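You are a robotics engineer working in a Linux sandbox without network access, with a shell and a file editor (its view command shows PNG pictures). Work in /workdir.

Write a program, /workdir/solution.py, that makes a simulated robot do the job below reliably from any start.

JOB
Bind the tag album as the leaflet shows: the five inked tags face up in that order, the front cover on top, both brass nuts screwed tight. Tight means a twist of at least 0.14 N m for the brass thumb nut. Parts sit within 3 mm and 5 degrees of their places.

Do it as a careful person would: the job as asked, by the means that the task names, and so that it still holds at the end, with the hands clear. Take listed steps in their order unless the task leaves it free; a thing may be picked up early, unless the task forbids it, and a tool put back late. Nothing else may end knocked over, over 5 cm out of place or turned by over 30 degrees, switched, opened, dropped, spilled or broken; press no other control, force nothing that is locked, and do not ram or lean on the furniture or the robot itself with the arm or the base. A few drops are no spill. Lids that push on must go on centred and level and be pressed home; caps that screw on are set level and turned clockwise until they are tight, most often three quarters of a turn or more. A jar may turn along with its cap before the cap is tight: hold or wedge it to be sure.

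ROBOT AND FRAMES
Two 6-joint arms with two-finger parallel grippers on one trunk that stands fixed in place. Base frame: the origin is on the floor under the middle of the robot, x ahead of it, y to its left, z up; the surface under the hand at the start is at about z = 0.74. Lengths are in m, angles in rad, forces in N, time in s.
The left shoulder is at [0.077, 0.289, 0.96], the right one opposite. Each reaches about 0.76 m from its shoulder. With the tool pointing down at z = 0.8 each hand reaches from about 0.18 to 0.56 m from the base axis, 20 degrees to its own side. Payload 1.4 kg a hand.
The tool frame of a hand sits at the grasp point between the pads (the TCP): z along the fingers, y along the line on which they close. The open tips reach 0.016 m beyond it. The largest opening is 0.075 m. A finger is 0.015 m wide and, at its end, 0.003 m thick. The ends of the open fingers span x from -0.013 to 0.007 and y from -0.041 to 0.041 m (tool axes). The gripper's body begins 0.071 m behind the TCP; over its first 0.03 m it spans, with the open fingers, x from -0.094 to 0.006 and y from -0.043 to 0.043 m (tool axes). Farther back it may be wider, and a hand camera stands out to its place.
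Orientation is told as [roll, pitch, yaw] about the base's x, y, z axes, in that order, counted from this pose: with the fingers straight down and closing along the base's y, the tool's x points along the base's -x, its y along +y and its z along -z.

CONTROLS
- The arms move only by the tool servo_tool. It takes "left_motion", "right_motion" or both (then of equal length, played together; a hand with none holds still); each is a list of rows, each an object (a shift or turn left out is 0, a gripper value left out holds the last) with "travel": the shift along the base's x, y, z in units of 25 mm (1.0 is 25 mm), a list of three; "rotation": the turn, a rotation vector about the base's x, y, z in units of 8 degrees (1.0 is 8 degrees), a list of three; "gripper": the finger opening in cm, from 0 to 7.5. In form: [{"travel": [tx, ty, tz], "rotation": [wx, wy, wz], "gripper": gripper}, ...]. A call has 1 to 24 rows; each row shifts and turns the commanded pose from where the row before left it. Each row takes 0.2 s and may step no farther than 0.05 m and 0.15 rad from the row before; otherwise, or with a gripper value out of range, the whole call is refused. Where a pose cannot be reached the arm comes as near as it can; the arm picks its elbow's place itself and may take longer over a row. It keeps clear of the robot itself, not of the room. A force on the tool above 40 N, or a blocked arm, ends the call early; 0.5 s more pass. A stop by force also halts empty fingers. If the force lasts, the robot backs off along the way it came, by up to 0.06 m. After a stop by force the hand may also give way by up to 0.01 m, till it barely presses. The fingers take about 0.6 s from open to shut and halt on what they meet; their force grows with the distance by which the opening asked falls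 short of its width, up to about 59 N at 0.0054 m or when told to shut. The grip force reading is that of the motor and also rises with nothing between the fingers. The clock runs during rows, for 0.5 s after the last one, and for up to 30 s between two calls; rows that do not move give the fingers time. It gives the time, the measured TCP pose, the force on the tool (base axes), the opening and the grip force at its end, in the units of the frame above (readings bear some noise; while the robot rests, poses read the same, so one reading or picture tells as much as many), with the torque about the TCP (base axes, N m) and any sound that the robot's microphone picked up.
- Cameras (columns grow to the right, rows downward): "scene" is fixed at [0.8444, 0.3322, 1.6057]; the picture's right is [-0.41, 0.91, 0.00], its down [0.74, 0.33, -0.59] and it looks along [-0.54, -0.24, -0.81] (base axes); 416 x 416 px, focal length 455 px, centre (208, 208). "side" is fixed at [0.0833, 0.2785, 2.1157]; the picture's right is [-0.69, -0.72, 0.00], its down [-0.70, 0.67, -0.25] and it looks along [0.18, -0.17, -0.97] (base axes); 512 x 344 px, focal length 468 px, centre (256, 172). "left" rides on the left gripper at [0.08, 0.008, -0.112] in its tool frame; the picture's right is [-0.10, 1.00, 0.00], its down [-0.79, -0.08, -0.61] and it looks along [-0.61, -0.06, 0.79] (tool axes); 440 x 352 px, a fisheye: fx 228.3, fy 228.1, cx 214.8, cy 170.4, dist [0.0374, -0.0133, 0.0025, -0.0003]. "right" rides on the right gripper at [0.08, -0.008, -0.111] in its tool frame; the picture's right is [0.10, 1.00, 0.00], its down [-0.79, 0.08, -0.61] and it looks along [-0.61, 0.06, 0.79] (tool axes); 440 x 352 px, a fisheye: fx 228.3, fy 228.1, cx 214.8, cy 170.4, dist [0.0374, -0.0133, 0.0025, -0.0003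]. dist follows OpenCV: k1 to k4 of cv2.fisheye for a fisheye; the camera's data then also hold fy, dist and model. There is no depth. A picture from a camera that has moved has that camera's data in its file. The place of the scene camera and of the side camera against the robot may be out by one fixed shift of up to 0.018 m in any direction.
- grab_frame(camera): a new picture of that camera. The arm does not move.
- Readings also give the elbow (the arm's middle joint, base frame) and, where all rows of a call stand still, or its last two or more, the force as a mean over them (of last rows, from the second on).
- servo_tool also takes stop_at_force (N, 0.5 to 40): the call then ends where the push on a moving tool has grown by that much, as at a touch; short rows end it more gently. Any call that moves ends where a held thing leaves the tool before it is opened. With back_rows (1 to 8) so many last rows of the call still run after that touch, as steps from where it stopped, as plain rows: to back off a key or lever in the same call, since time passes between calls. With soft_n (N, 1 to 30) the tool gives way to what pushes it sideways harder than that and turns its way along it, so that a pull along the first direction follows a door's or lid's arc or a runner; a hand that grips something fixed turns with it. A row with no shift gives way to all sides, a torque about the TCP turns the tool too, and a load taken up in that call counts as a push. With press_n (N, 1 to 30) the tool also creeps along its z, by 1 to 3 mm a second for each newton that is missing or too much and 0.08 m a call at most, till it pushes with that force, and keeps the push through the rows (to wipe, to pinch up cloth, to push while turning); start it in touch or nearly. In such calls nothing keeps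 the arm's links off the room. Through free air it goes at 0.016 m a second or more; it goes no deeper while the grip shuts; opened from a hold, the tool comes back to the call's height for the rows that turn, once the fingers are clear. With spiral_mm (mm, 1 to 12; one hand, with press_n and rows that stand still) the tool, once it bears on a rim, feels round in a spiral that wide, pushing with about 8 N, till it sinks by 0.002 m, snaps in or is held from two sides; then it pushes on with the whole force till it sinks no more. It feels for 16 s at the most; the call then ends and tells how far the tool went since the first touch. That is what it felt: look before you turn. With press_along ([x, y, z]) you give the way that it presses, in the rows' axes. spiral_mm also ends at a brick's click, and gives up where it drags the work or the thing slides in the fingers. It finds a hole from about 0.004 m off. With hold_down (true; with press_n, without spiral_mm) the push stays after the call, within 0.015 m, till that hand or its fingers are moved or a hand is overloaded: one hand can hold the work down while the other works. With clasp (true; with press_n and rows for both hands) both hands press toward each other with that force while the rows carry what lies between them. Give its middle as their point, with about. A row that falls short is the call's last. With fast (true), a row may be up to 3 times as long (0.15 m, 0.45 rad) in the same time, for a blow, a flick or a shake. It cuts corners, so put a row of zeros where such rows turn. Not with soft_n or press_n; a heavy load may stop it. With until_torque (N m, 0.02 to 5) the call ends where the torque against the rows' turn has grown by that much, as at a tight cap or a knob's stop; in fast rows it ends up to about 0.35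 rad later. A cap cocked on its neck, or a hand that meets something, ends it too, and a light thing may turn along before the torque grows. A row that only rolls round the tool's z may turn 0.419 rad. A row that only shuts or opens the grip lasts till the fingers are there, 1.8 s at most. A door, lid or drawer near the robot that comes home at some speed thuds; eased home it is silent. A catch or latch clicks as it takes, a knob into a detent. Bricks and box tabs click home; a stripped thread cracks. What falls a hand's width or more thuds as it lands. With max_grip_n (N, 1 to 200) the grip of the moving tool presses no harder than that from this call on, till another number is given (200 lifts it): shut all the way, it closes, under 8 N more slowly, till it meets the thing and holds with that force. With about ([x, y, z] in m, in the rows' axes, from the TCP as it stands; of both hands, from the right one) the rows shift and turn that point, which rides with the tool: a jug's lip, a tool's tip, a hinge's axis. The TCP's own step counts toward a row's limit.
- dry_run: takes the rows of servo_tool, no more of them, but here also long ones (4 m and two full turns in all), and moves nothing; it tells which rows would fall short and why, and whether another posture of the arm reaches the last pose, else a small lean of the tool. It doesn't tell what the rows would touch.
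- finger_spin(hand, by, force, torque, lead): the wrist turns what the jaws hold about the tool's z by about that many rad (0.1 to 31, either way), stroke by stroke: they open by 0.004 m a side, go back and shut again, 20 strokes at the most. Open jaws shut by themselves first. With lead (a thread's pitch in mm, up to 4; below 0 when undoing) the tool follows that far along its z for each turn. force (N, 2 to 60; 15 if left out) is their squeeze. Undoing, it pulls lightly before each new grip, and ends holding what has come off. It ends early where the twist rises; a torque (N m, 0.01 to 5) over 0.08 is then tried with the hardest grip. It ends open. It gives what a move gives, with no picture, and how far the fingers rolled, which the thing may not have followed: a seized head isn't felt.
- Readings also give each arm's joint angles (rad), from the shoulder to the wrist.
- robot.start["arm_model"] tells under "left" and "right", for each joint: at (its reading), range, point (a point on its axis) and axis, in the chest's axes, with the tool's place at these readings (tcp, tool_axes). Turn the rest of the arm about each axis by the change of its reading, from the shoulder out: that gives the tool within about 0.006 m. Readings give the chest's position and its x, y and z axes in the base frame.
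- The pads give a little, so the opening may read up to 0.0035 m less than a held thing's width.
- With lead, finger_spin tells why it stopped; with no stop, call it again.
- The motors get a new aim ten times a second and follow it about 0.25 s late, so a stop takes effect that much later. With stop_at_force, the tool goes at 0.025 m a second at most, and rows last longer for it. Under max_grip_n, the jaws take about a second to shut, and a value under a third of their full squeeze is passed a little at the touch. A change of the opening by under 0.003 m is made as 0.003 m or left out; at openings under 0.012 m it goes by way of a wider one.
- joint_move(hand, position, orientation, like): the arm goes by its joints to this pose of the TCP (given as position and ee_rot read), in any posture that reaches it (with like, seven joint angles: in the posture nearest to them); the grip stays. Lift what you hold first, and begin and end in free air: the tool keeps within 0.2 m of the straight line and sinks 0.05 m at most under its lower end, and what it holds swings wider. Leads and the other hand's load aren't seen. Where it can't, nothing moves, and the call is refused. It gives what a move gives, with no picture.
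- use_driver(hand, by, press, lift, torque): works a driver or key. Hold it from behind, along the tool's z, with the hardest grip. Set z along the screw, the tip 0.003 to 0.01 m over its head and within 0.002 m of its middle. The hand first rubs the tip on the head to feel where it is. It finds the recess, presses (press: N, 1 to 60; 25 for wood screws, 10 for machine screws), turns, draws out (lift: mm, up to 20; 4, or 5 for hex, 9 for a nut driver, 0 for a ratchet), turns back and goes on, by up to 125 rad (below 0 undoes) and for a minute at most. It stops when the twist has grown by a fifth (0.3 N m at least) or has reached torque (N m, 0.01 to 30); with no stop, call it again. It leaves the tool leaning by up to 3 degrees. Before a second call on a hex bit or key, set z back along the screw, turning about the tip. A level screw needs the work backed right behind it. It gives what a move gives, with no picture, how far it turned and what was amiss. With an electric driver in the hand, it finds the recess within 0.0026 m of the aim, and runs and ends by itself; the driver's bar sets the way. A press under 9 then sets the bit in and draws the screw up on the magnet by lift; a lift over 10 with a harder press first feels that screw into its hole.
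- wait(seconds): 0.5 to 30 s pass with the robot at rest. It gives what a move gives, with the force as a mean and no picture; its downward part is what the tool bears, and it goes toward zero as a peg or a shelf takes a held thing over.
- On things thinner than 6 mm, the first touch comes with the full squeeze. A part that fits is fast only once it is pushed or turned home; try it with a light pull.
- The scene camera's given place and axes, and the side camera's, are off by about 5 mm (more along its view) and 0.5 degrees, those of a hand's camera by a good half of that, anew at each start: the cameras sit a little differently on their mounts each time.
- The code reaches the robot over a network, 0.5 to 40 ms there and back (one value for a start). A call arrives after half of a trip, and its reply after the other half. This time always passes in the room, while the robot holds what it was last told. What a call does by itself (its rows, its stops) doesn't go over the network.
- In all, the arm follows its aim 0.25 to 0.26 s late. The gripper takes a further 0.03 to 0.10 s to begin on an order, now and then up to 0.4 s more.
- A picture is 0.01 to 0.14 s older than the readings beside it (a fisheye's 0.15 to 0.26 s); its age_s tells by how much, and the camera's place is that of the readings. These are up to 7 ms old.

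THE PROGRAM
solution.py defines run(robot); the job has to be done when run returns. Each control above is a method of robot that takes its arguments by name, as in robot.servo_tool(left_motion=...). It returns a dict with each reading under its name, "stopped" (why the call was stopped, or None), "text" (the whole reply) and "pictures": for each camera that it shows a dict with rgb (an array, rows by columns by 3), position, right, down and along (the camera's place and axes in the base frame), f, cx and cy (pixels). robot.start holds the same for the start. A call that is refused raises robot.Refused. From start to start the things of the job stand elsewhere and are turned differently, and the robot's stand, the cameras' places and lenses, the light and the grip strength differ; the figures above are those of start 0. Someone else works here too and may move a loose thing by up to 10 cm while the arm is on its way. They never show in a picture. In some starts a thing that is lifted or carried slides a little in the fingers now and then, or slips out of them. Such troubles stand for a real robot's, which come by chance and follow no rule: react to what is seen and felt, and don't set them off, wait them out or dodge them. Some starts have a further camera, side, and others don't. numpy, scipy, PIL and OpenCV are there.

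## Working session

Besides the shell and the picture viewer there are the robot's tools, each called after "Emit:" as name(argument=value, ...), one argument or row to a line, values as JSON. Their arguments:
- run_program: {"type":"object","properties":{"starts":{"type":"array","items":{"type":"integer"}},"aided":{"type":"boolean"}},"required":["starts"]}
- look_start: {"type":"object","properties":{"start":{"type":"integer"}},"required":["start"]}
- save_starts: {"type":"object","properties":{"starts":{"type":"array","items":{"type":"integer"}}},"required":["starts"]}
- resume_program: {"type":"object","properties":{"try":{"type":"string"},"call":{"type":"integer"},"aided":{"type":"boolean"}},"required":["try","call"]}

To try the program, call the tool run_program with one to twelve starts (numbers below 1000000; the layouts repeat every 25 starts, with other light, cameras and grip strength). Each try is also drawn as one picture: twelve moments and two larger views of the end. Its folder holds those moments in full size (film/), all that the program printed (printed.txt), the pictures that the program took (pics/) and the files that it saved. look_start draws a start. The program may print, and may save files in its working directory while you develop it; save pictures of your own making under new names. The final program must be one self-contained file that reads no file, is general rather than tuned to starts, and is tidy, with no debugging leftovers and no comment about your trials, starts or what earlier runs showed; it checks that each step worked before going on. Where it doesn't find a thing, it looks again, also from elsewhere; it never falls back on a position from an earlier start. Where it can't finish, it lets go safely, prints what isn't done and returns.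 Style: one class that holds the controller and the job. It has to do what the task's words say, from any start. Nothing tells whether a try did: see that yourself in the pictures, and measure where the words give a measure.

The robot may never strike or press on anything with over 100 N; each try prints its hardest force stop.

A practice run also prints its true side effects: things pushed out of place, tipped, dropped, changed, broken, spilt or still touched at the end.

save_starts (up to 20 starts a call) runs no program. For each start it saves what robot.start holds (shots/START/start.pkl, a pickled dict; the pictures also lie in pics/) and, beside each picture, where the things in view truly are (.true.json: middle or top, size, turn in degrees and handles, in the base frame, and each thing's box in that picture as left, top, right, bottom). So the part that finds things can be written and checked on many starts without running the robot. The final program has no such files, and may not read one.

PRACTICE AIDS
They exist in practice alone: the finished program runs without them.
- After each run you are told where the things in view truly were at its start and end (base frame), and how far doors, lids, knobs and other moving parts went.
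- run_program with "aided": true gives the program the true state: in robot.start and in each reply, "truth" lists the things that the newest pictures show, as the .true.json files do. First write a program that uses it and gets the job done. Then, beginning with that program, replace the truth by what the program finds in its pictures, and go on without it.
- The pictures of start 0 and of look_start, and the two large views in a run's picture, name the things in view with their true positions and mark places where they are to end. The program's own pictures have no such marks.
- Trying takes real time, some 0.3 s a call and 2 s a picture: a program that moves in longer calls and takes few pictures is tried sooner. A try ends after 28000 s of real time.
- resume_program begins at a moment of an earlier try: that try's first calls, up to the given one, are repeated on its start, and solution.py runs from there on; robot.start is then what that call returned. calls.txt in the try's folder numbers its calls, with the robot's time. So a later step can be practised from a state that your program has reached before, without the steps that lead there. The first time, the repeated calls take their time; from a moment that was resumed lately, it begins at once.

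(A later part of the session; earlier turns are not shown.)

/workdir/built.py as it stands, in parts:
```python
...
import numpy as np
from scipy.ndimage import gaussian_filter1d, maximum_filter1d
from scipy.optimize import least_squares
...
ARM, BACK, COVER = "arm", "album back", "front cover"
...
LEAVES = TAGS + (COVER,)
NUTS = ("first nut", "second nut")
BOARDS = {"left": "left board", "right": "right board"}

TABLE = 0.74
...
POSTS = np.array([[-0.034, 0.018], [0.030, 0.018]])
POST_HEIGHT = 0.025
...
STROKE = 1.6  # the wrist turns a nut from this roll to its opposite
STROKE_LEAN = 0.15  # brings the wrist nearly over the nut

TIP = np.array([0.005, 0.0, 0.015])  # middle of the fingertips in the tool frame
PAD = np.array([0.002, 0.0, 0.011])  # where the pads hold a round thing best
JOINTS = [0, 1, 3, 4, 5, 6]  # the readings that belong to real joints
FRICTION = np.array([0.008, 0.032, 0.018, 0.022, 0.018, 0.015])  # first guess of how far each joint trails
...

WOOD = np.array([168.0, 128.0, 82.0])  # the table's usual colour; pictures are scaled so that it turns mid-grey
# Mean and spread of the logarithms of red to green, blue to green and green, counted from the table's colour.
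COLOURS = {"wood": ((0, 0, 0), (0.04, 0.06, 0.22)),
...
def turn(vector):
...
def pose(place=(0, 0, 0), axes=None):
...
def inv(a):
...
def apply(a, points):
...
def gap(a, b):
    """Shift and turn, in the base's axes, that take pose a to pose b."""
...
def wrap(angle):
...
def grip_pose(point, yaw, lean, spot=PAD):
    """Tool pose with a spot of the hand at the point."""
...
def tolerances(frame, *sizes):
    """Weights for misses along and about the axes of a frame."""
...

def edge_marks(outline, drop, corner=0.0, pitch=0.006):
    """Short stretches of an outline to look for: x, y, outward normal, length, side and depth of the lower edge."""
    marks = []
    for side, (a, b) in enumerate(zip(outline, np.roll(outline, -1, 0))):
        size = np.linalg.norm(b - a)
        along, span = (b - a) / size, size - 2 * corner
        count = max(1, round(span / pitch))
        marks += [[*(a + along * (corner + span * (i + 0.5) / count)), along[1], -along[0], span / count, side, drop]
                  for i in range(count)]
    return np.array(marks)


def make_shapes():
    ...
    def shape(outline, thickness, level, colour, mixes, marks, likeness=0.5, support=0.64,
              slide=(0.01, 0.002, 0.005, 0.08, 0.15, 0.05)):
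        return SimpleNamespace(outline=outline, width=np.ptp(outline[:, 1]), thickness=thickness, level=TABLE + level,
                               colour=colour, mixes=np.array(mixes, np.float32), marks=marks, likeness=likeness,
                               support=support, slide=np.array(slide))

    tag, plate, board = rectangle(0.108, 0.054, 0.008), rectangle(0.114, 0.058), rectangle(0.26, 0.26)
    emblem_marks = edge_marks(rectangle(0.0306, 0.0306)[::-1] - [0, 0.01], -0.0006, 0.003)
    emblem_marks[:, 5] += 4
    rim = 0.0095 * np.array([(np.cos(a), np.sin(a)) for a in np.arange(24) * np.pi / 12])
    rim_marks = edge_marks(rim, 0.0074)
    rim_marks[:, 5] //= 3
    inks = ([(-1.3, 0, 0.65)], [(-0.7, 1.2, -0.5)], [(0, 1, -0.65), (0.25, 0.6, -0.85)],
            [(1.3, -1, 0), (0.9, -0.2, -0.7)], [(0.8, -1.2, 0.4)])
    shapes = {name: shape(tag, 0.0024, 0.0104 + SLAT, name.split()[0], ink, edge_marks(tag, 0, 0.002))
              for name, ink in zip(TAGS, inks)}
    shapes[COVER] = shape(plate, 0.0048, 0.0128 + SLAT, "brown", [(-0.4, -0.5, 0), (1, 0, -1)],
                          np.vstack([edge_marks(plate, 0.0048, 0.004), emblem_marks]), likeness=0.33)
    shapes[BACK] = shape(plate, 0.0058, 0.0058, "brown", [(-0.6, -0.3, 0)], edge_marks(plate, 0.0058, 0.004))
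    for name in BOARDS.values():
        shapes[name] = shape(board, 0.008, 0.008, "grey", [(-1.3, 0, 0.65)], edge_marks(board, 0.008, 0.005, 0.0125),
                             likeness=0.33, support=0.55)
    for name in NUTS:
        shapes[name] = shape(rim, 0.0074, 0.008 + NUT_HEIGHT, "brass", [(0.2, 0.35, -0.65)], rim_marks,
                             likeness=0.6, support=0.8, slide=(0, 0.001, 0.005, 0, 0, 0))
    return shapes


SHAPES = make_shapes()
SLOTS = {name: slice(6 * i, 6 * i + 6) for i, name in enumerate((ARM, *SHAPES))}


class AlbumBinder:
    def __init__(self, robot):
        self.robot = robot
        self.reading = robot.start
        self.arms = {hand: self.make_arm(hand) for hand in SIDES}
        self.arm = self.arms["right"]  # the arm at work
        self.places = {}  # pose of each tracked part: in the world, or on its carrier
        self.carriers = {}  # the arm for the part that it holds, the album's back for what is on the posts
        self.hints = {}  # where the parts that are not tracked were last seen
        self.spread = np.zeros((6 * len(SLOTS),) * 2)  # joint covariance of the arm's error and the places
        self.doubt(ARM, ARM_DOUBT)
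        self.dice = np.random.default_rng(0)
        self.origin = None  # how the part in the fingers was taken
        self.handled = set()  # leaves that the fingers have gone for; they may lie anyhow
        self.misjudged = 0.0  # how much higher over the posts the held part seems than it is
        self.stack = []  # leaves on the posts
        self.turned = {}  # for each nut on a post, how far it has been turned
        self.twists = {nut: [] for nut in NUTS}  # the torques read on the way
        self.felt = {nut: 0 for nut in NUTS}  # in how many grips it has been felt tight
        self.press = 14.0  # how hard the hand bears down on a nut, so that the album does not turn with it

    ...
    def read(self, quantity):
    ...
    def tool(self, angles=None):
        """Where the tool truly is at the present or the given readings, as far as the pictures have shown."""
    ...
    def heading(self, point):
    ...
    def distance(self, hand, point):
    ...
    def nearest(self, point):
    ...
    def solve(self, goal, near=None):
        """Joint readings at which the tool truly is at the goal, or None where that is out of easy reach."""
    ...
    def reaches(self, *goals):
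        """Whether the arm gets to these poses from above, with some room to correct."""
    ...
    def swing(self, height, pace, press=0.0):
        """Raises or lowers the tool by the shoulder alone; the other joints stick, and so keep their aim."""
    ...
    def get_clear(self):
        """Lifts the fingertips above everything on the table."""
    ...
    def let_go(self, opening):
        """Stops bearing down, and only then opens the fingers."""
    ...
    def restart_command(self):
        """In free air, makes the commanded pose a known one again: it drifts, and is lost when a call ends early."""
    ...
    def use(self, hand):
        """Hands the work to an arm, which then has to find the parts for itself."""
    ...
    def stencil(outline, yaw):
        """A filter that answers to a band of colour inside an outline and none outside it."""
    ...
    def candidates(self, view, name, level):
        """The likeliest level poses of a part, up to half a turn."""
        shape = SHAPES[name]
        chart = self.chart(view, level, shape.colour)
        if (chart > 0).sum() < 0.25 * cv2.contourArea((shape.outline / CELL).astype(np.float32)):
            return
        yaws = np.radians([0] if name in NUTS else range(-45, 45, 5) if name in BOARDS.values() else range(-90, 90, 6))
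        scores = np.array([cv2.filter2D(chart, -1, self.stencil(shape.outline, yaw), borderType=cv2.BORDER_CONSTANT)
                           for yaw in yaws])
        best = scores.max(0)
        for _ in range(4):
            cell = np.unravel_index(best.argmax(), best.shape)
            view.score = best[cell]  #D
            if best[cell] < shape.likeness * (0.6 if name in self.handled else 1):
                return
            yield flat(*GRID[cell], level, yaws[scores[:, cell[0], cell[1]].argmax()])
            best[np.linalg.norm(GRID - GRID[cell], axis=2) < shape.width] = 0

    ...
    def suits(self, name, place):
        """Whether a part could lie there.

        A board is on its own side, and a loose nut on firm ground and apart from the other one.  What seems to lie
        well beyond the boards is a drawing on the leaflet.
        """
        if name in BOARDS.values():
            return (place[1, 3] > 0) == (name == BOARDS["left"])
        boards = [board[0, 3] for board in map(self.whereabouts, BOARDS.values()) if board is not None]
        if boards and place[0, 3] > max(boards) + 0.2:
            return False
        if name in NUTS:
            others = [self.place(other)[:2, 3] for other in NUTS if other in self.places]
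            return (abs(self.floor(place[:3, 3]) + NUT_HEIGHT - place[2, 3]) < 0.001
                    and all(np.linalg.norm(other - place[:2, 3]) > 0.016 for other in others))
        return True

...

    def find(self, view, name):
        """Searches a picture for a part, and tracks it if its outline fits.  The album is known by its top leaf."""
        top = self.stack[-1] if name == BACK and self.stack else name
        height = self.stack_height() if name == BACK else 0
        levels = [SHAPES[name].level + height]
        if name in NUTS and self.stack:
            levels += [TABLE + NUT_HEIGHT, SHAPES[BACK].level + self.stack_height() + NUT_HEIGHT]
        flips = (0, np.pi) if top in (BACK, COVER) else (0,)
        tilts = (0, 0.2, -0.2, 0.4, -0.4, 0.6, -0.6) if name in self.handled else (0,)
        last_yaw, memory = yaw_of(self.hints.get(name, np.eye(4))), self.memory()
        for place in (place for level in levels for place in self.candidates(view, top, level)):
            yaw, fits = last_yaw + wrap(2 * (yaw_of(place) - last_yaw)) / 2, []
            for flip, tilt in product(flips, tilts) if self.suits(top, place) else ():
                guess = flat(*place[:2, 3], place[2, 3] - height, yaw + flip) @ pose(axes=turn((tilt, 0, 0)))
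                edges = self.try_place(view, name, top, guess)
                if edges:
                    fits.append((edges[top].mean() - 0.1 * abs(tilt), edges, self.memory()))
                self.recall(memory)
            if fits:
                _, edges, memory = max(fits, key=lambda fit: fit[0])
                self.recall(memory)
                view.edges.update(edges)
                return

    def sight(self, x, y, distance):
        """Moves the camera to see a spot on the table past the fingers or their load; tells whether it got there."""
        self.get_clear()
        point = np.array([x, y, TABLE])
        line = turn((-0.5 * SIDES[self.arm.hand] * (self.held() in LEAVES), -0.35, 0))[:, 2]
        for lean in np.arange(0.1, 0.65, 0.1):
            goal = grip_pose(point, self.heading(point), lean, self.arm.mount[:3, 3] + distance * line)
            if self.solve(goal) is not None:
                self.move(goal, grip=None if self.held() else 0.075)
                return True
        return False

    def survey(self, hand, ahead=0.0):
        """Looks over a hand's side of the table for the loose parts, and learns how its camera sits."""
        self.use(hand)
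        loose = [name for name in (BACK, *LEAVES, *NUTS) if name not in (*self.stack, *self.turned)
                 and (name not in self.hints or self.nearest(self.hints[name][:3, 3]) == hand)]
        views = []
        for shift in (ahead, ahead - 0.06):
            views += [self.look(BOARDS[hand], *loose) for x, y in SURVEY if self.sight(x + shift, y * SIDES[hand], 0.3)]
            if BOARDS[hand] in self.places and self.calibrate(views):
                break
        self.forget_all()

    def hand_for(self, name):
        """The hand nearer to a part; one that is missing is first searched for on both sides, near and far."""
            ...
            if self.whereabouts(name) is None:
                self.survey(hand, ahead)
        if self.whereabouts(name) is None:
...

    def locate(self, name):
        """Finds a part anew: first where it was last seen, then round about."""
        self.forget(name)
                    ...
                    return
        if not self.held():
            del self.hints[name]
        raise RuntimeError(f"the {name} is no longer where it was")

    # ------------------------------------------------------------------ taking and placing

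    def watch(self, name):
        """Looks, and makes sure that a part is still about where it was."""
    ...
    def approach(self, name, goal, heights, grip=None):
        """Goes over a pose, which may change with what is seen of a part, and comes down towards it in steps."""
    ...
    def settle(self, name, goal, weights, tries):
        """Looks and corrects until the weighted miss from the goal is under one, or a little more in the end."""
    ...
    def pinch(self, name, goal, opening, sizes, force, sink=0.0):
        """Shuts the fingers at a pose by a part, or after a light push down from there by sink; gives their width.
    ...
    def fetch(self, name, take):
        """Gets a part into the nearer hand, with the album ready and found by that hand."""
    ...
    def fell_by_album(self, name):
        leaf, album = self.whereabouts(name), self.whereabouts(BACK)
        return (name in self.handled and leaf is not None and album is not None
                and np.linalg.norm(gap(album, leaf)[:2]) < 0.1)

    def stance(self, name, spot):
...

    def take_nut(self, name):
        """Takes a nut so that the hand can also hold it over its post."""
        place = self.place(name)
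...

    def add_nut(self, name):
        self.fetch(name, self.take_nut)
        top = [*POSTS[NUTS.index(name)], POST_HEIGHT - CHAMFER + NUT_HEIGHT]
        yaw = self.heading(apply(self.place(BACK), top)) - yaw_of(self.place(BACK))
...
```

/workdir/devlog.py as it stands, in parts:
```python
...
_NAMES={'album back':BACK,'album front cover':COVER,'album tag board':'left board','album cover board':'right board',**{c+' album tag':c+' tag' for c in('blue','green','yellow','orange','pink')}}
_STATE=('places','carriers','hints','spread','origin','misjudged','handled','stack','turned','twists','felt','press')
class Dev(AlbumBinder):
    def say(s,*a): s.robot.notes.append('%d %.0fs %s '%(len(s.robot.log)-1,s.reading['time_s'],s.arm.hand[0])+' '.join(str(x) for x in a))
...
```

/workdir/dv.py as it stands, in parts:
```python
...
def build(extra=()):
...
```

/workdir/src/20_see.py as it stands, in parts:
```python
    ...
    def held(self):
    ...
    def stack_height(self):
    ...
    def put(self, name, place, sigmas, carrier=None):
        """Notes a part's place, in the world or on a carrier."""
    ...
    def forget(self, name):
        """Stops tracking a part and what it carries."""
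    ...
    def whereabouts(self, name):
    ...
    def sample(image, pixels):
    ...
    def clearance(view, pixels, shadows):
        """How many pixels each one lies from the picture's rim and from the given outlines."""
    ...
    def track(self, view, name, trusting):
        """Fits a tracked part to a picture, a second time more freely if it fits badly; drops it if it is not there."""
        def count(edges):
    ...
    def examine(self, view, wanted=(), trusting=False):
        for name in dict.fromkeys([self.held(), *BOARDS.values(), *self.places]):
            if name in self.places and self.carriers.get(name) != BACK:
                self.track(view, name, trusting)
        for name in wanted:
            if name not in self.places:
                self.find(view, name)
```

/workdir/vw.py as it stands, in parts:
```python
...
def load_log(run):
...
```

View /workdir/v/a.png

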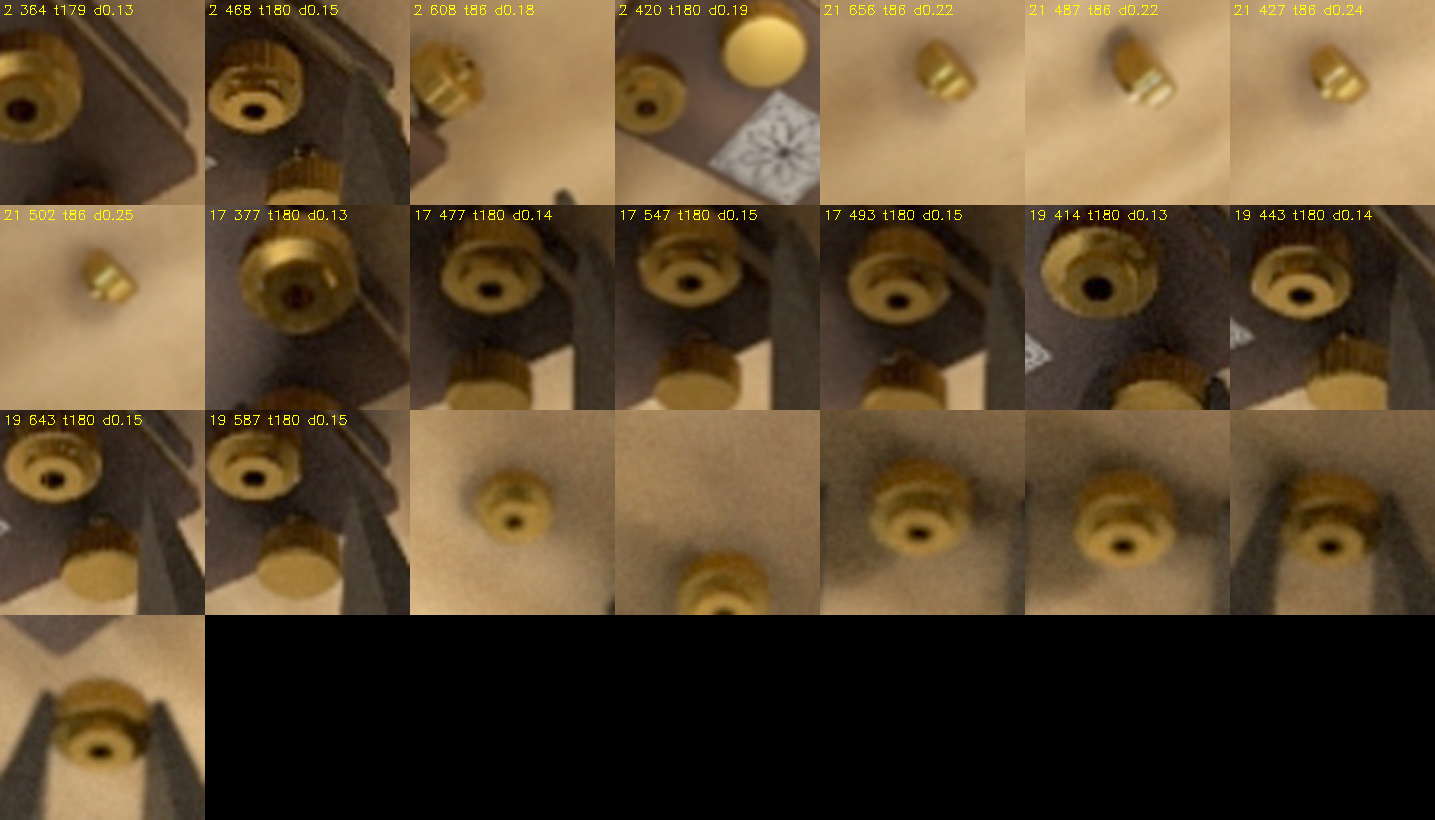

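```bash
cd /workdir; cat > ed.py <<'E'
def sub(f,a,b):
    f=__import__('glob').glob(f'src/{f}*.py')[0]; s=open(f).read(); assert s.count(a)==1,(f,a,s.count(a)); open(f,'w').write(s.replace(a,b))
E
python - <<'E'
from ed import sub
sub('00','''from scipy.ndimage import''','''from scipy.linalg import null_space
from scipy.ndimage import''')
sub('00','''NUTS = ("first nut", "second nut")
''','''NUTS = ("first nut", "second nut")
FALLEN = "fallen nut"  # a loose nut that may lie anyhow; its frame sits in the middle of its head
''')
sub('00','''STROKE_LEAN = 0.15  # brings the wrist nearly over the nut
''','''STROKE_LEAN = 0.15  # brings the wrist nearly over the nut
TIPPING = (0.6, -0.7)  # going from one lean to the other, the hand tips a nut over by nearly a quarter turn
''')
sub('00','''JOINTS = [0''','''FINGERS = np.array([(x, side * y, 0.016 - up) for up in (0, 0.008, 0.016, 0.024) for side in (-1, 1)
                    for x in (0.007, 0.002 - up / 2) for y in (0.012, 0.017, 0.02 + up / 3)])  # when open for a nut
JOINTS = [0''')
sub('00','''
WOOD = np''','''FINE_CELL = 0.0007
WINDOW = np.stack(np.meshgrid(*[np.arange(-34, 35) * FINE_CELL] * 2), -1)  # round a fallen nut

WOOD = np''')
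sub('00','''def edge_marks(''','''def circle(radius):
    return radius * np.array([(np.cos(a), np.sin(a)) for a in np.arange(24) * np.pi / 12])


def cylinder(radius, low, high):
    return np.array([(x, y, z) for x, y in circle(radius) for z in (low, high)])


def edge_marks(''')
sub('00','''    rim = 0.0095 * np.array([(np.cos(a), np.sin(a)) for a in np.arange(24) * np.pi / 12])
''','''    rim = circle(0.0095)
''')
sub('00','''    return shapes
''','''    shapes[FALLEN] = shape(rim, 0.0037, 0.015, "brass", [], [], likeness=0.3)
    return shapes
''')
sub('00','''enumerate((ARM, *SHAPES))}
''','''enumerate((ARM, *SHAPES))}
NUT_BODY = cylinder(0.0095, -0.0037, 0.0037), cylinder(0.0058, -0.0073, 0)  # head and foot
# How a fallen nut may rest on the floor under it: on its foot, on its head, or on its rim facing any way.
NUT_RESTS = [pose((0, 0, 0.0073)), pose((0, 0, 0.0045), turn((np.pi, 0, 0))),
             *(pose((0, 0, 0.0095), turn(np.append(way, 0))) for way in circle(np.pi / 2))]
''')
sub('00','''        self.turned = {}  #''','''        self.nut_tries = 0  # how often a hand has gone for a nut
        self.rest_scores = 0  # how well each of NUT_RESTS has matched the fallen nut so far
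        self.turned = {}  #''')
sub('20','''            if name in self.places and self.carriers.get(name) != BACK:
                self.track(view, name, trusting)
        for name in wanted:
            if name not in self.places:
                self.find(view, name)
''','''            if name in self.places and self.carriers.get(name) != BACK and name != FALLEN:
                self.track(view, name, trusting)
        if FALLEN in self.places and not self.spot_nut(view, self.place(FALLEN), self.rest_scores):
            self.forget(FALLEN)
        for name in wanted:
            if name not in self.places:
                self.find(view, name)
''')
sub('30','''        if name in NUTS:
            others =''','''        if name == FALLEN:
            others = [other for other in map(self.whereabouts, NUTS) if other is not None]
            return all(np.linalg.norm(gap(other, place)[:2]) > 0.016 for other in others)
        if name in NUTS:
            others =''')
sub('30','''    def find(self, view, name):
        """Searches a picture for a part, and tracks it if its outline fits.  The album is known by its top leaf."""
''','''    def match_nut(self, view, point):
        """How well each of NUT_RESTS matches the brass and the dark hole near a point, and at which point best."""
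        sight = point - (self.tool() @ self.arm.mount)[:3, 3]
        across = null_space([sight])
        window = point + WINDOW @ across.T
        pixels = self.pixels(view, apply(inv(self.tool()), window))
        _, green, blue = np.log(self.sample(view.image, pixels) / 128 + 0.04).transpose(2, 0, 1)
        brass = np.clip((green - blue - 0.17) / 0.12, -1, 1) * (self.clearance(view, pixels, view.gripper) > 0)
        dark = np.minimum(cv2.GaussianBlur(green, (0, 0), 4) - cv2.GaussianBlur(green, (0, 0), 1.5), 0.4)
        scores, points = [], []
        for rest in NUT_RESTS:
            to_cells, body = rest[:3, :3].T @ across / FINE_CELL, np.zeros((41, 41), np.float32)
            for corners in NUT_BODY:
                cv2.fillConvexPoly(body, cv2.convexHull(((corners @ to_cells + 20) * 16).astype(np.int32)), 1, shift=4)
            score = cv2.matchTemplate(brass, body, cv2.TM_CCORR) / 600
            x, y = np.rint(20 + NUT_BODY[1][:, 2].min() * to_cells[2]).astype(int)
            hole_shows = max(rest[:3, 2] @ sight / np.linalg.norm(sight), 0)
            score += hole_shows * (dark[y:y + len(score), x:x + len(score)] - 0.1 * hole_shows)
            scores.append(score.max())
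            points.append(window[20:, 20:][np.unravel_index(score.argmax(), score.shape)])
        return np.array(scores), np.array(points)

    def spot_nut(self, view, guess, earlier_scores):
        """Notes how and where the fallen nut rests; tells whether it is in the picture near the guess."""
        scores, points = self.match_nut(view, guess[:3, 3])
        best = (scores + earlier_scores).argmax()
        eye, rest = (self.tool() @ self.arm.mount)[:3, 3], NUT_RESTS[best]
        for floor in (SHAPES[BACK].level + self.stack_height(), SHAPES[BOARDS["left"]].level, TABLE):
            centre = eye + (points[best] - eye) * (floor + rest[2, 3] - eye[2]) / (points[best, 2] - eye[2])
            if self.floor(centre) >= floor:
                break
        self.say("spot", best, scores.argmax(), round(float(scores[best]), 2), np.round(centre * 1000, 1), self.suits(FALLEN, pose(centre)))  #D
        if scores[best] < 0.4 or not self.suits(FALLEN, pose(centre)):
            return False
        self.put(FALLEN, pose(centre, rest[:3, :3]), np.zeros(6))
        self.rest_scores = scores + earlier_scores
        return True

    def find(self, view, name):
        """Searches a picture for a part, and tracks it if its outline fits.  The album is known by its top leaf."""
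        if name == FALLEN:
            for place in self.candidates(view, name, SHAPES[name].level):
                if self.spot_nut(view, place, 0):
                    break
            return
''')
sub('30','''np.radians([0] if name in NUTS else range(-45, 45, 5) if name in BOARDS.values() else range(-90, 90, 6))
        scores = np.array([cv2.filter2D(chart, -1, self.stencil(shape.outline, yaw), borderType=cv2.BORDER_CONSTANT)
                           for yaw in yaws])''','''np.radians([0] if shape.colour == "brass" else
                          range(-45, 45, 5) if name in BOARDS.values() else range(-90, 90, 6))
        scores = np.array([cv2.filter2D(chart, -1, self.stencil(shape.outline, yaw), borderType=cv2.BORDER_CONSTANT)
                           for yaw in yaws])''')
sub('30','def sight(self, x, y, distance):','def sight(self, x, y, distance, roll=0.0):')
sub('30','grip_pose(point, self.heading(point), lean, self.arm.mount','grip_pose(point, self.heading(point) + roll, lean, self.arm.mount')
sub('30','''    def survey(self, hand, ahead=0.0):
        """Looks over a hand's side of the table for the loose parts, and learns how its camera sits."""
        self.use(hand)
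        loose = [name for name in (BACK, *LEAVES, *NUTS) if name not in (*self.stack, *self.turned)
                 and (name not in self.hints or self.nearest(self.hints[name][:3, 3]) == hand)]
''','''    def survey(self, hand, ahead=0.0, nuts=NUTS):
        """Looks over a hand's side of the table for the loose parts, and learns how its camera sits."""
        self.use(hand)
        loose = [BACK] + [name for name in (*LEAVES, *nuts) if name not in (*self.stack, *self.turned)
                          and (name not in self.hints or self.nearest(self.hints[name][:3, 3]) == hand)]
''')
sub('30','self.survey(hand, ahead)','self.survey(hand, ahead, [FALLEN] if name == FALLEN else NUTS)')
sub('40','''        leaf, album = self.whereabouts(name), self.whereabouts(BACK)
        return (name in self.handled and leaf is not None and album is not None
                and np.linalg.norm(gap(album, leaf)[:2]) < 0.1)
''','''        part, album = self.whereabouts(name), self.whereabouts(BACK)
        return (name in (*self.handled, *NUTS) and part is not None and album is not None
                and np.linalg.norm(gap(album, part)[:2]) < 0.1)
''')
sub('40','''    def take_nut(self, name):
''','''    def bumps(self, tool):
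        """How many points of the fingers would at this pose be in a board, in the album or in what is on its posts."""
        points = apply(tool, FINGERS)
        inside = points[:, 2] < [self.floor(point) - 0.002 for point in points]
        for name, post in zip(NUTS, POSTS):
            offsets = apply(inv(self.whereabouts(BACK)), points) - [*post, POST_HEIGHT + 0.005]
            inside |= (np.hypot(*offsets.T[:2]) < (0.011 if name in self.turned else 0.005)) & (offsets[:, 2] < 0)
        return inside.sum()

    def tipping_plan(self, spot):
        """The hand's yaw and lean at the fallen nut and at a spot: to tip it over if that can be done, else to move it.

        A nut on its rim tips onto its foot if its head faces the camera's side.  It is set down facing the side,
        where the wrist has the most play.
        """
        centre, axis = self.place(FALLEN)[:3, 3], self.place(FALLEN)[:3, 2]
        on_rim = abs(axis[2]) < 0.5
        yaws = [np.arctan2(-axis[1], -axis[0])] if on_rim else self.heading(centre) + np.linspace(-1.8, 1.8, 13)
        plans = [(0, yaw, 0, *TIPPING) for yaw in yaws if axis[2] < 0.5]
        plans += [(1.5 + quarter % 2 + abs(lean - 0.2), yaw, quarter * np.pi / 2, lean, lean)
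                  for yaw, quarter, lean in product(yaws, range(4 if on_rim else 1), (0, 0.15, 0.3, 0.45, 0.6))]

        def cost(plan):
            rank, yaw, twist, lean, _ = plan
            roll = abs(wrap(yaw + twist - self.heading(centre)))
            return rank + self.bumps(grip_pose(centre, yaw + twist, lean, END)) + 0.1 * roll

        for _, yaw, twist, first, last in sorted(plans, key=cost):
            if self.reaches(grip_pose(centre, yaw + twist, first, END)):
                for roll in (1.57, -1.57, 1.3, -1.3, 1.8, -1.8) if on_rim or first != last else (0,):
                    if self.reaches(grip_pose(spot, self.heading(spot) + roll + twist, last, END)):
                        return (yaw + twist, first), (self.heading(spot) + roll + twist, last)
        raise RuntimeError(f"the {FALLEN} is out of reach")

    def tip_nut(self):
        """Brings the fallen nut to the middle of the album's cover, and nearer to upright if the arm can."""
        def spot():
            return apply(self.place(BACK), [0, -0.006, self.stack_height() + 0.0125])

        def grip():
            centre = self.place(FALLEN)[:3, 3]
            return grip_pose(np.r_[centre[:2], max(centre[2], self.floor(centre) + 0.006)], *first, END)

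        first, last = self.tipping_plan(spot())
        self.say("tip", *np.round([wrap(first[0] - self.heading(spot())), first[1], wrap(last[0] - self.heading(spot())), last[1]], 2), self.bumps(grip()))  #D
        width = self.pinch(FALLEN, grip, 0.034, (0.0015, 0.003, 0.0015, 0.04, 0.05, 0.08), 25)
        self.say("grip", FALLEN, width, self.read("gripper_force"))  #D
        if not 0.008 < width < 0.022:
            raise RuntimeError(f"the fingers missed the {FALLEN}")
        self.get_clear()
        self.put(FALLEN, pose(spot()), np.zeros(6))
        self.forget(FALLEN)
        self.approach(BACK, lambda: grip_pose(spot(), *last, END), (0.04, 0.015, 0.002))
        self.settle(BACK, lambda: grip_pose(spot(), *last, END), tolerances(np.eye(4), *[0.003] * 2, 0.0015, *[0.08] * 3), 12)
        self.swing(-0.004, 0.01, press=0.3)
        self.let_go(0.034)

    def set_upright(self, name):
        """Sees to a nut that may have fallen until it stands on its foot with room for the fingers."""
        self.forget(name)
        if name in self.hints:
            self.hints[FALLEN] = self.hints.pop(name)
        for _ in range(6):
            self.hand_for(BACK)
            self.use(self.hand_for(FALLEN))
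            self.locate(BACK)
            self.locate(FALLEN)
            for roll in (-0.5, -1.0, 1.0, 0.5):
                if self.sight(*self.place(FALLEN)[:2, 3], 0.21, roll):
                    self.watch(BACK if BACK in self.places else FALLEN)
            place = self.place(FALLEN)
            self.say("rests", self.rest_scores.argmax(), np.round(100 * (self.rest_scores - self.rest_scores.max())).astype(int).tolist())  #D
            if place[2, 2] > 0.5 and not self.bumps(grip_pose(place[:3, 3], self.heading(place[:3, 3]), 0.3)):
                self.forget(FALLEN)
                self.hints[name] = self.hints.pop(FALLEN)
                return
            self.restart_command()
            self.tip_nut()
        raise RuntimeError(f"the {name} does not get onto its foot")

    def take_nut(self, name):
''')
sub('40','''        self.fetch(name, self.take_nut)
''','''        if not self.held():
            self.nut_tries += 1
            if self.nut_tries > len(self.turned) + 1:
                self.set_upright(name)
        self.fetch(name, self.take_nut)
''')
sub('00','''FINGERS = np''','''END = np.array([0.004, 0.0, 0.0125])  # where they hold one that lies low
FINGERS = np''')
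E
sed -i "s/'turned','twists'/'nut_tries','rest_scores','turned','twists'/" devlog.py
export OMP_NUM_THREADS=1; cat > r9.py <<'E'
from vw import *
S=build(); L=load_log('041_start7'); b=S.AlbumBinder(types.SimpleNamespace(start=L[0][2]))
for hand,pts in (('right',[(0.36,-0.02),(0.38,-0.02),(0.38,0.0),(0.42,-0.08),(0.42,-0.04),(0.40,-0.02)]),('left',[(0.42,0.06),(0.425,0.088),(0.38,0.034),(0.373,0.078)])):
    b.arm=b.arms[hand]
    for x,y in pts:
        p=np.array([x,y,0.775]); print(hand,x,y,round(b.distance(hand,p),3),[(roll,''.join('+' if b.reaches(S.grip_pose(p,b.heading(p)+roll,l,S.END)) else 'o' if b.solve(S.grip_pose(p,b.heading(p)+roll,l,S.END)) is not None else '-' for l in S.TIPPING)) for roll in (1.8,1.57,1.3,1.0,0,-1.0,-1.3,-1.57,-1.8)])
E
python r9.py
```

```text
right 0.36 -0.02 0.41 [(1.8, 'o+'), (1.57, '++'), (1.3, '+o'), (1.0, '+-'), (0, '+-'), (-1.0, '+-'), (-1.3, '+o'), (-1.57, '++'), (-1.8, 'o+')]
right 0.38 -0.02 0.425 [(1.8, 'o+'), (1.57, '++'), (1.3, '+o'), (1.0, '+-'), (0, '+-'), (-1.0, '+-'), (-1.3, '+o'), (-1.57, '++'), (-1.8, 'o+')]
right 0.38 0.0 0.439 [(1.8, 'o+'), (1.57, '++'), (1.3, '+-'), (1.0, '+-'), (0, '+-'), (-1.0, '+-'), (-1.3, '+-'), (-1.57, '++'), (-1.8, 'o+')]
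right 0.42 -0.08 0.422 [(1.8, 'o+'), (1.57, '++'), (1.3, '+o'), (1.0, '+-'), (0, '+-'), (-1.0, '+-'), (-1.3, '+o'), (-1.57, '++'), (-1.8, 'o+')]
right 0.42 -0.04 0.444 [(1.8, 'o+'), (1.57, '++'), (1.3, '+-'), (1.0, '+-'), (0, '+-'), (-1.0, '+-'), (-1.3, '+-'), (-1.57, '++'), (-1.8, 'o+')]
right 0.4 -0.02 0.44 [(1.8, 'o+'), (1.57, '++'), (1.3, '+-'), (1.0, '+-'), (0, '+-'), (-1.0, '+-'), (-1.3, '+-'), (-1.57, '++'), (-1.8, 'o+')]
left 0.42 0.06 0.433 [(1.8, 'o+'), (1.57, '++'), (1.3, '+-'), (1.0, '+-'), (0, '+-'), (-1.0, '+-'), (-1.3, '+-'), (-1.57, '++'), (-1.8, 'o+')]
left 0.425 0.088 0.422 [(1.8, 'o+'), (1.57, '++'), (1.3, '+o'), (1.0, '+-'), (0, '+-'), (-1.0, '+-'), (-1.3, '+o'), (-1.57, '++'), (-1.8, 'o+')]
left 0.38 0.034 0.416 [(1.8, 'o+'), (1.57, '++'), (1.3, '+o'), (1.0, '+-'), (0, '+-'), (-1.0, '+-'), (-1.3, '+o'), (-1.57, '++'), (-1.8, 'o+')]
left 0.373 0.078 0.384 [(1.8, '-+'), (1.57, '++'), (1.3, '++'), (1.0, '+-'), (0, '+-'), (-1.0, '+-'), (-1.3, '++'), (-1.57, '++'), (-1.8, '-+')]
```

```bash
cd /workdir && ls && wc -l src/*.py && cat mk.py ed.py exp23.py
```

```text
a10.py
a11.py
a12.py
a13.py
a2.py
a3.py
a4.py
a5.py
a6.py
a7.py
a8.py
a9.py
built.py
c1.pkl
c1.py
c10.pkl
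c10.py
c2.py
c3.pkl
c3.py
c4.py
c5.py
c6.py
c7.py
c9.py
cam.py
col.pkl
col2.pkl
cv1.py
cv2v.py
d1.py
d2.py
d3.py
d3a.err
d3b.err
d4.py
devh.py
devlog.py
dv.py
e1.py
ed.py
ev.py
exp10.py
exp11.py
exp12.py
exp13.py
exp14.py
exp15.py
exp16.py
exp17.py
exp18.py
exp19.py
exp2.py
exp20.py
exp21.py
exp22.py
exp23.py
exp3.py
exp4.py
exp5.py
exp6.py
exp7.py
exp8.py
exp9.py
f1.py
f2.py
f3.py
final_v1.py
full.py
g1.py
g2.py
g3.py
g4.py
j1.py
j2.py
k1.py
k2.py
kin.py
l1.py
l2.py
l3.py
l4.pkl
l4.py
l5.py
layouts.pkl
lf.py
m1.py
m2.py
m3.py
mk.py
mont.py
n1.py
n2.pkl
n2.py
n3.py
n4.py
n5.py
n5_c.pkl
n5_o.pkl
nut1.pkl
nut2.pkl
o1.py
p1.py
pics
plot.py
pz.py
q1.py
q2.py
r1.pkl
r2.pkl
r9.py
runs
s1.py
s2.py
s3.py
shots
solution.py
src
src_v1
src_v2
src_v3
src_v4
src_v5
src_v6
src_v7
src_v8
src_v9
start0
t1.py
t2.py
t3.py
t4.py
t5.py
t6.py
tr.py
tr2.py
u1.py
u2.py
v
vm.py
vw.py
  234 src/00_head.py
  213 src/10_move.py
  343 src/20_see.py
  202 src/30_find.py
  603 src/40_job.py
 1595 total
"""mk.py exp.py [run call]: builds solution.py for a practice run, optionally with the state at a grab_frame call embedded; mk.py final: the tidy program"""
import sys,glob,pickle,zlib,base64,numpy as np
from dv import *
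src=''.join(open(f).read() for f in sorted(glob.glob('src/*.py')))
if sys.argv[1]=='final':
    open('solution.py','w').write(''.join(l for l in src.splitlines(True) if not l.rstrip().endswith('#D'))+'\ndef run(robot):\n    AlbumBinder(robot).run()\n'); sys.exit()
src+=open('devlog.py').read()
if len(sys.argv)>2:
    L=pickle.load(open(glob.glob(f'runs/{sys.argv[2]}/log.pkl')[0],'rb')); i=int(sys.argv[3]); m=dict(L[i][3]); m.pop('edges')
    st=dict(L[0][2]); st['pictures']={k:{a:b for a,b in p.items() if a!='rgb'} for k,p in st['pictures'].items()}
    reading=[r for n,k,r,_ in L[:i+1] if 'left_position' in r][-1]; reading={k:v for k,v in reading.items() if k!='pictures'}
    src+='BLOB=%r\n'%base64.b64encode(zlib.compress(pickle.dumps((st,m,reading))))
open('solution.py','w').write(src+open(sys.argv[1]).read())
def sub(f,a,b):
    f=__import__('glob').glob(f'src/{f}*.py')[0]; s=open(f).read(); assert s.count(a)==1,(f,a,s.count(a)); open(f,'w').write(s.replace(a,b))

class Dropper(Dev):
    plan=None
    def take(s,name,*a):
        s.count=None
        Dev.take(s,name,*a)
        if name in s.plan: s.count=s.plan.pop(name)
    def drop(s):
        n=s.held(); s.say('DROP',n,s.tool()[:3,3]*1000)
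        Dev.send(s,[s.arm.command]*3,min(.075,s.read('width')+.008)); Dev.send(s,[s.arm.command]*3,0.0)
        s.forget(n); raise RuntimeError('dropped '+n)
    def send(s,commands,grip=None,**o):
        if s.held() and getattr(s,'count',None) is not None and grip is None:
            s.count-=1
            if s.count<0:
                s.count=None; k=max(1,int(len(commands)*s.rng.uniform(.2,1)))
                Dev.send(s,commands[:k]); s.drop()
        Dev.send(s,commands,grip,**o)
    def release(s,o):
        s.count=None; Dev.release(s,o)
    def steps(s):
        yield s.use,'left'
        for h in('right','left'): yield s.survey,h
        for n in LEAVES: yield s.add_leaf,n
        for n in NUTS: yield s.add_nut,n
def run(robot):
    def job(p):
        b=Dropper(p); b.rng=np.random.default_rng(int(1e4*sum(np.abs(p.start['left_joint angles']))))
        b.plan={n:int(b.rng.integers(1,7)) for n in b.rng.choice(LEAVES,4,replace=False)}; b.plan[BACK]=99
        if abs(p.start['left_joint angles'][0]-0.543)>1e-6: b.plan={}
        b.plan.update({n:int(b.rng.integers(1,7)) for n in NUTS})
        b.run()
    guarded(robot,job)
```

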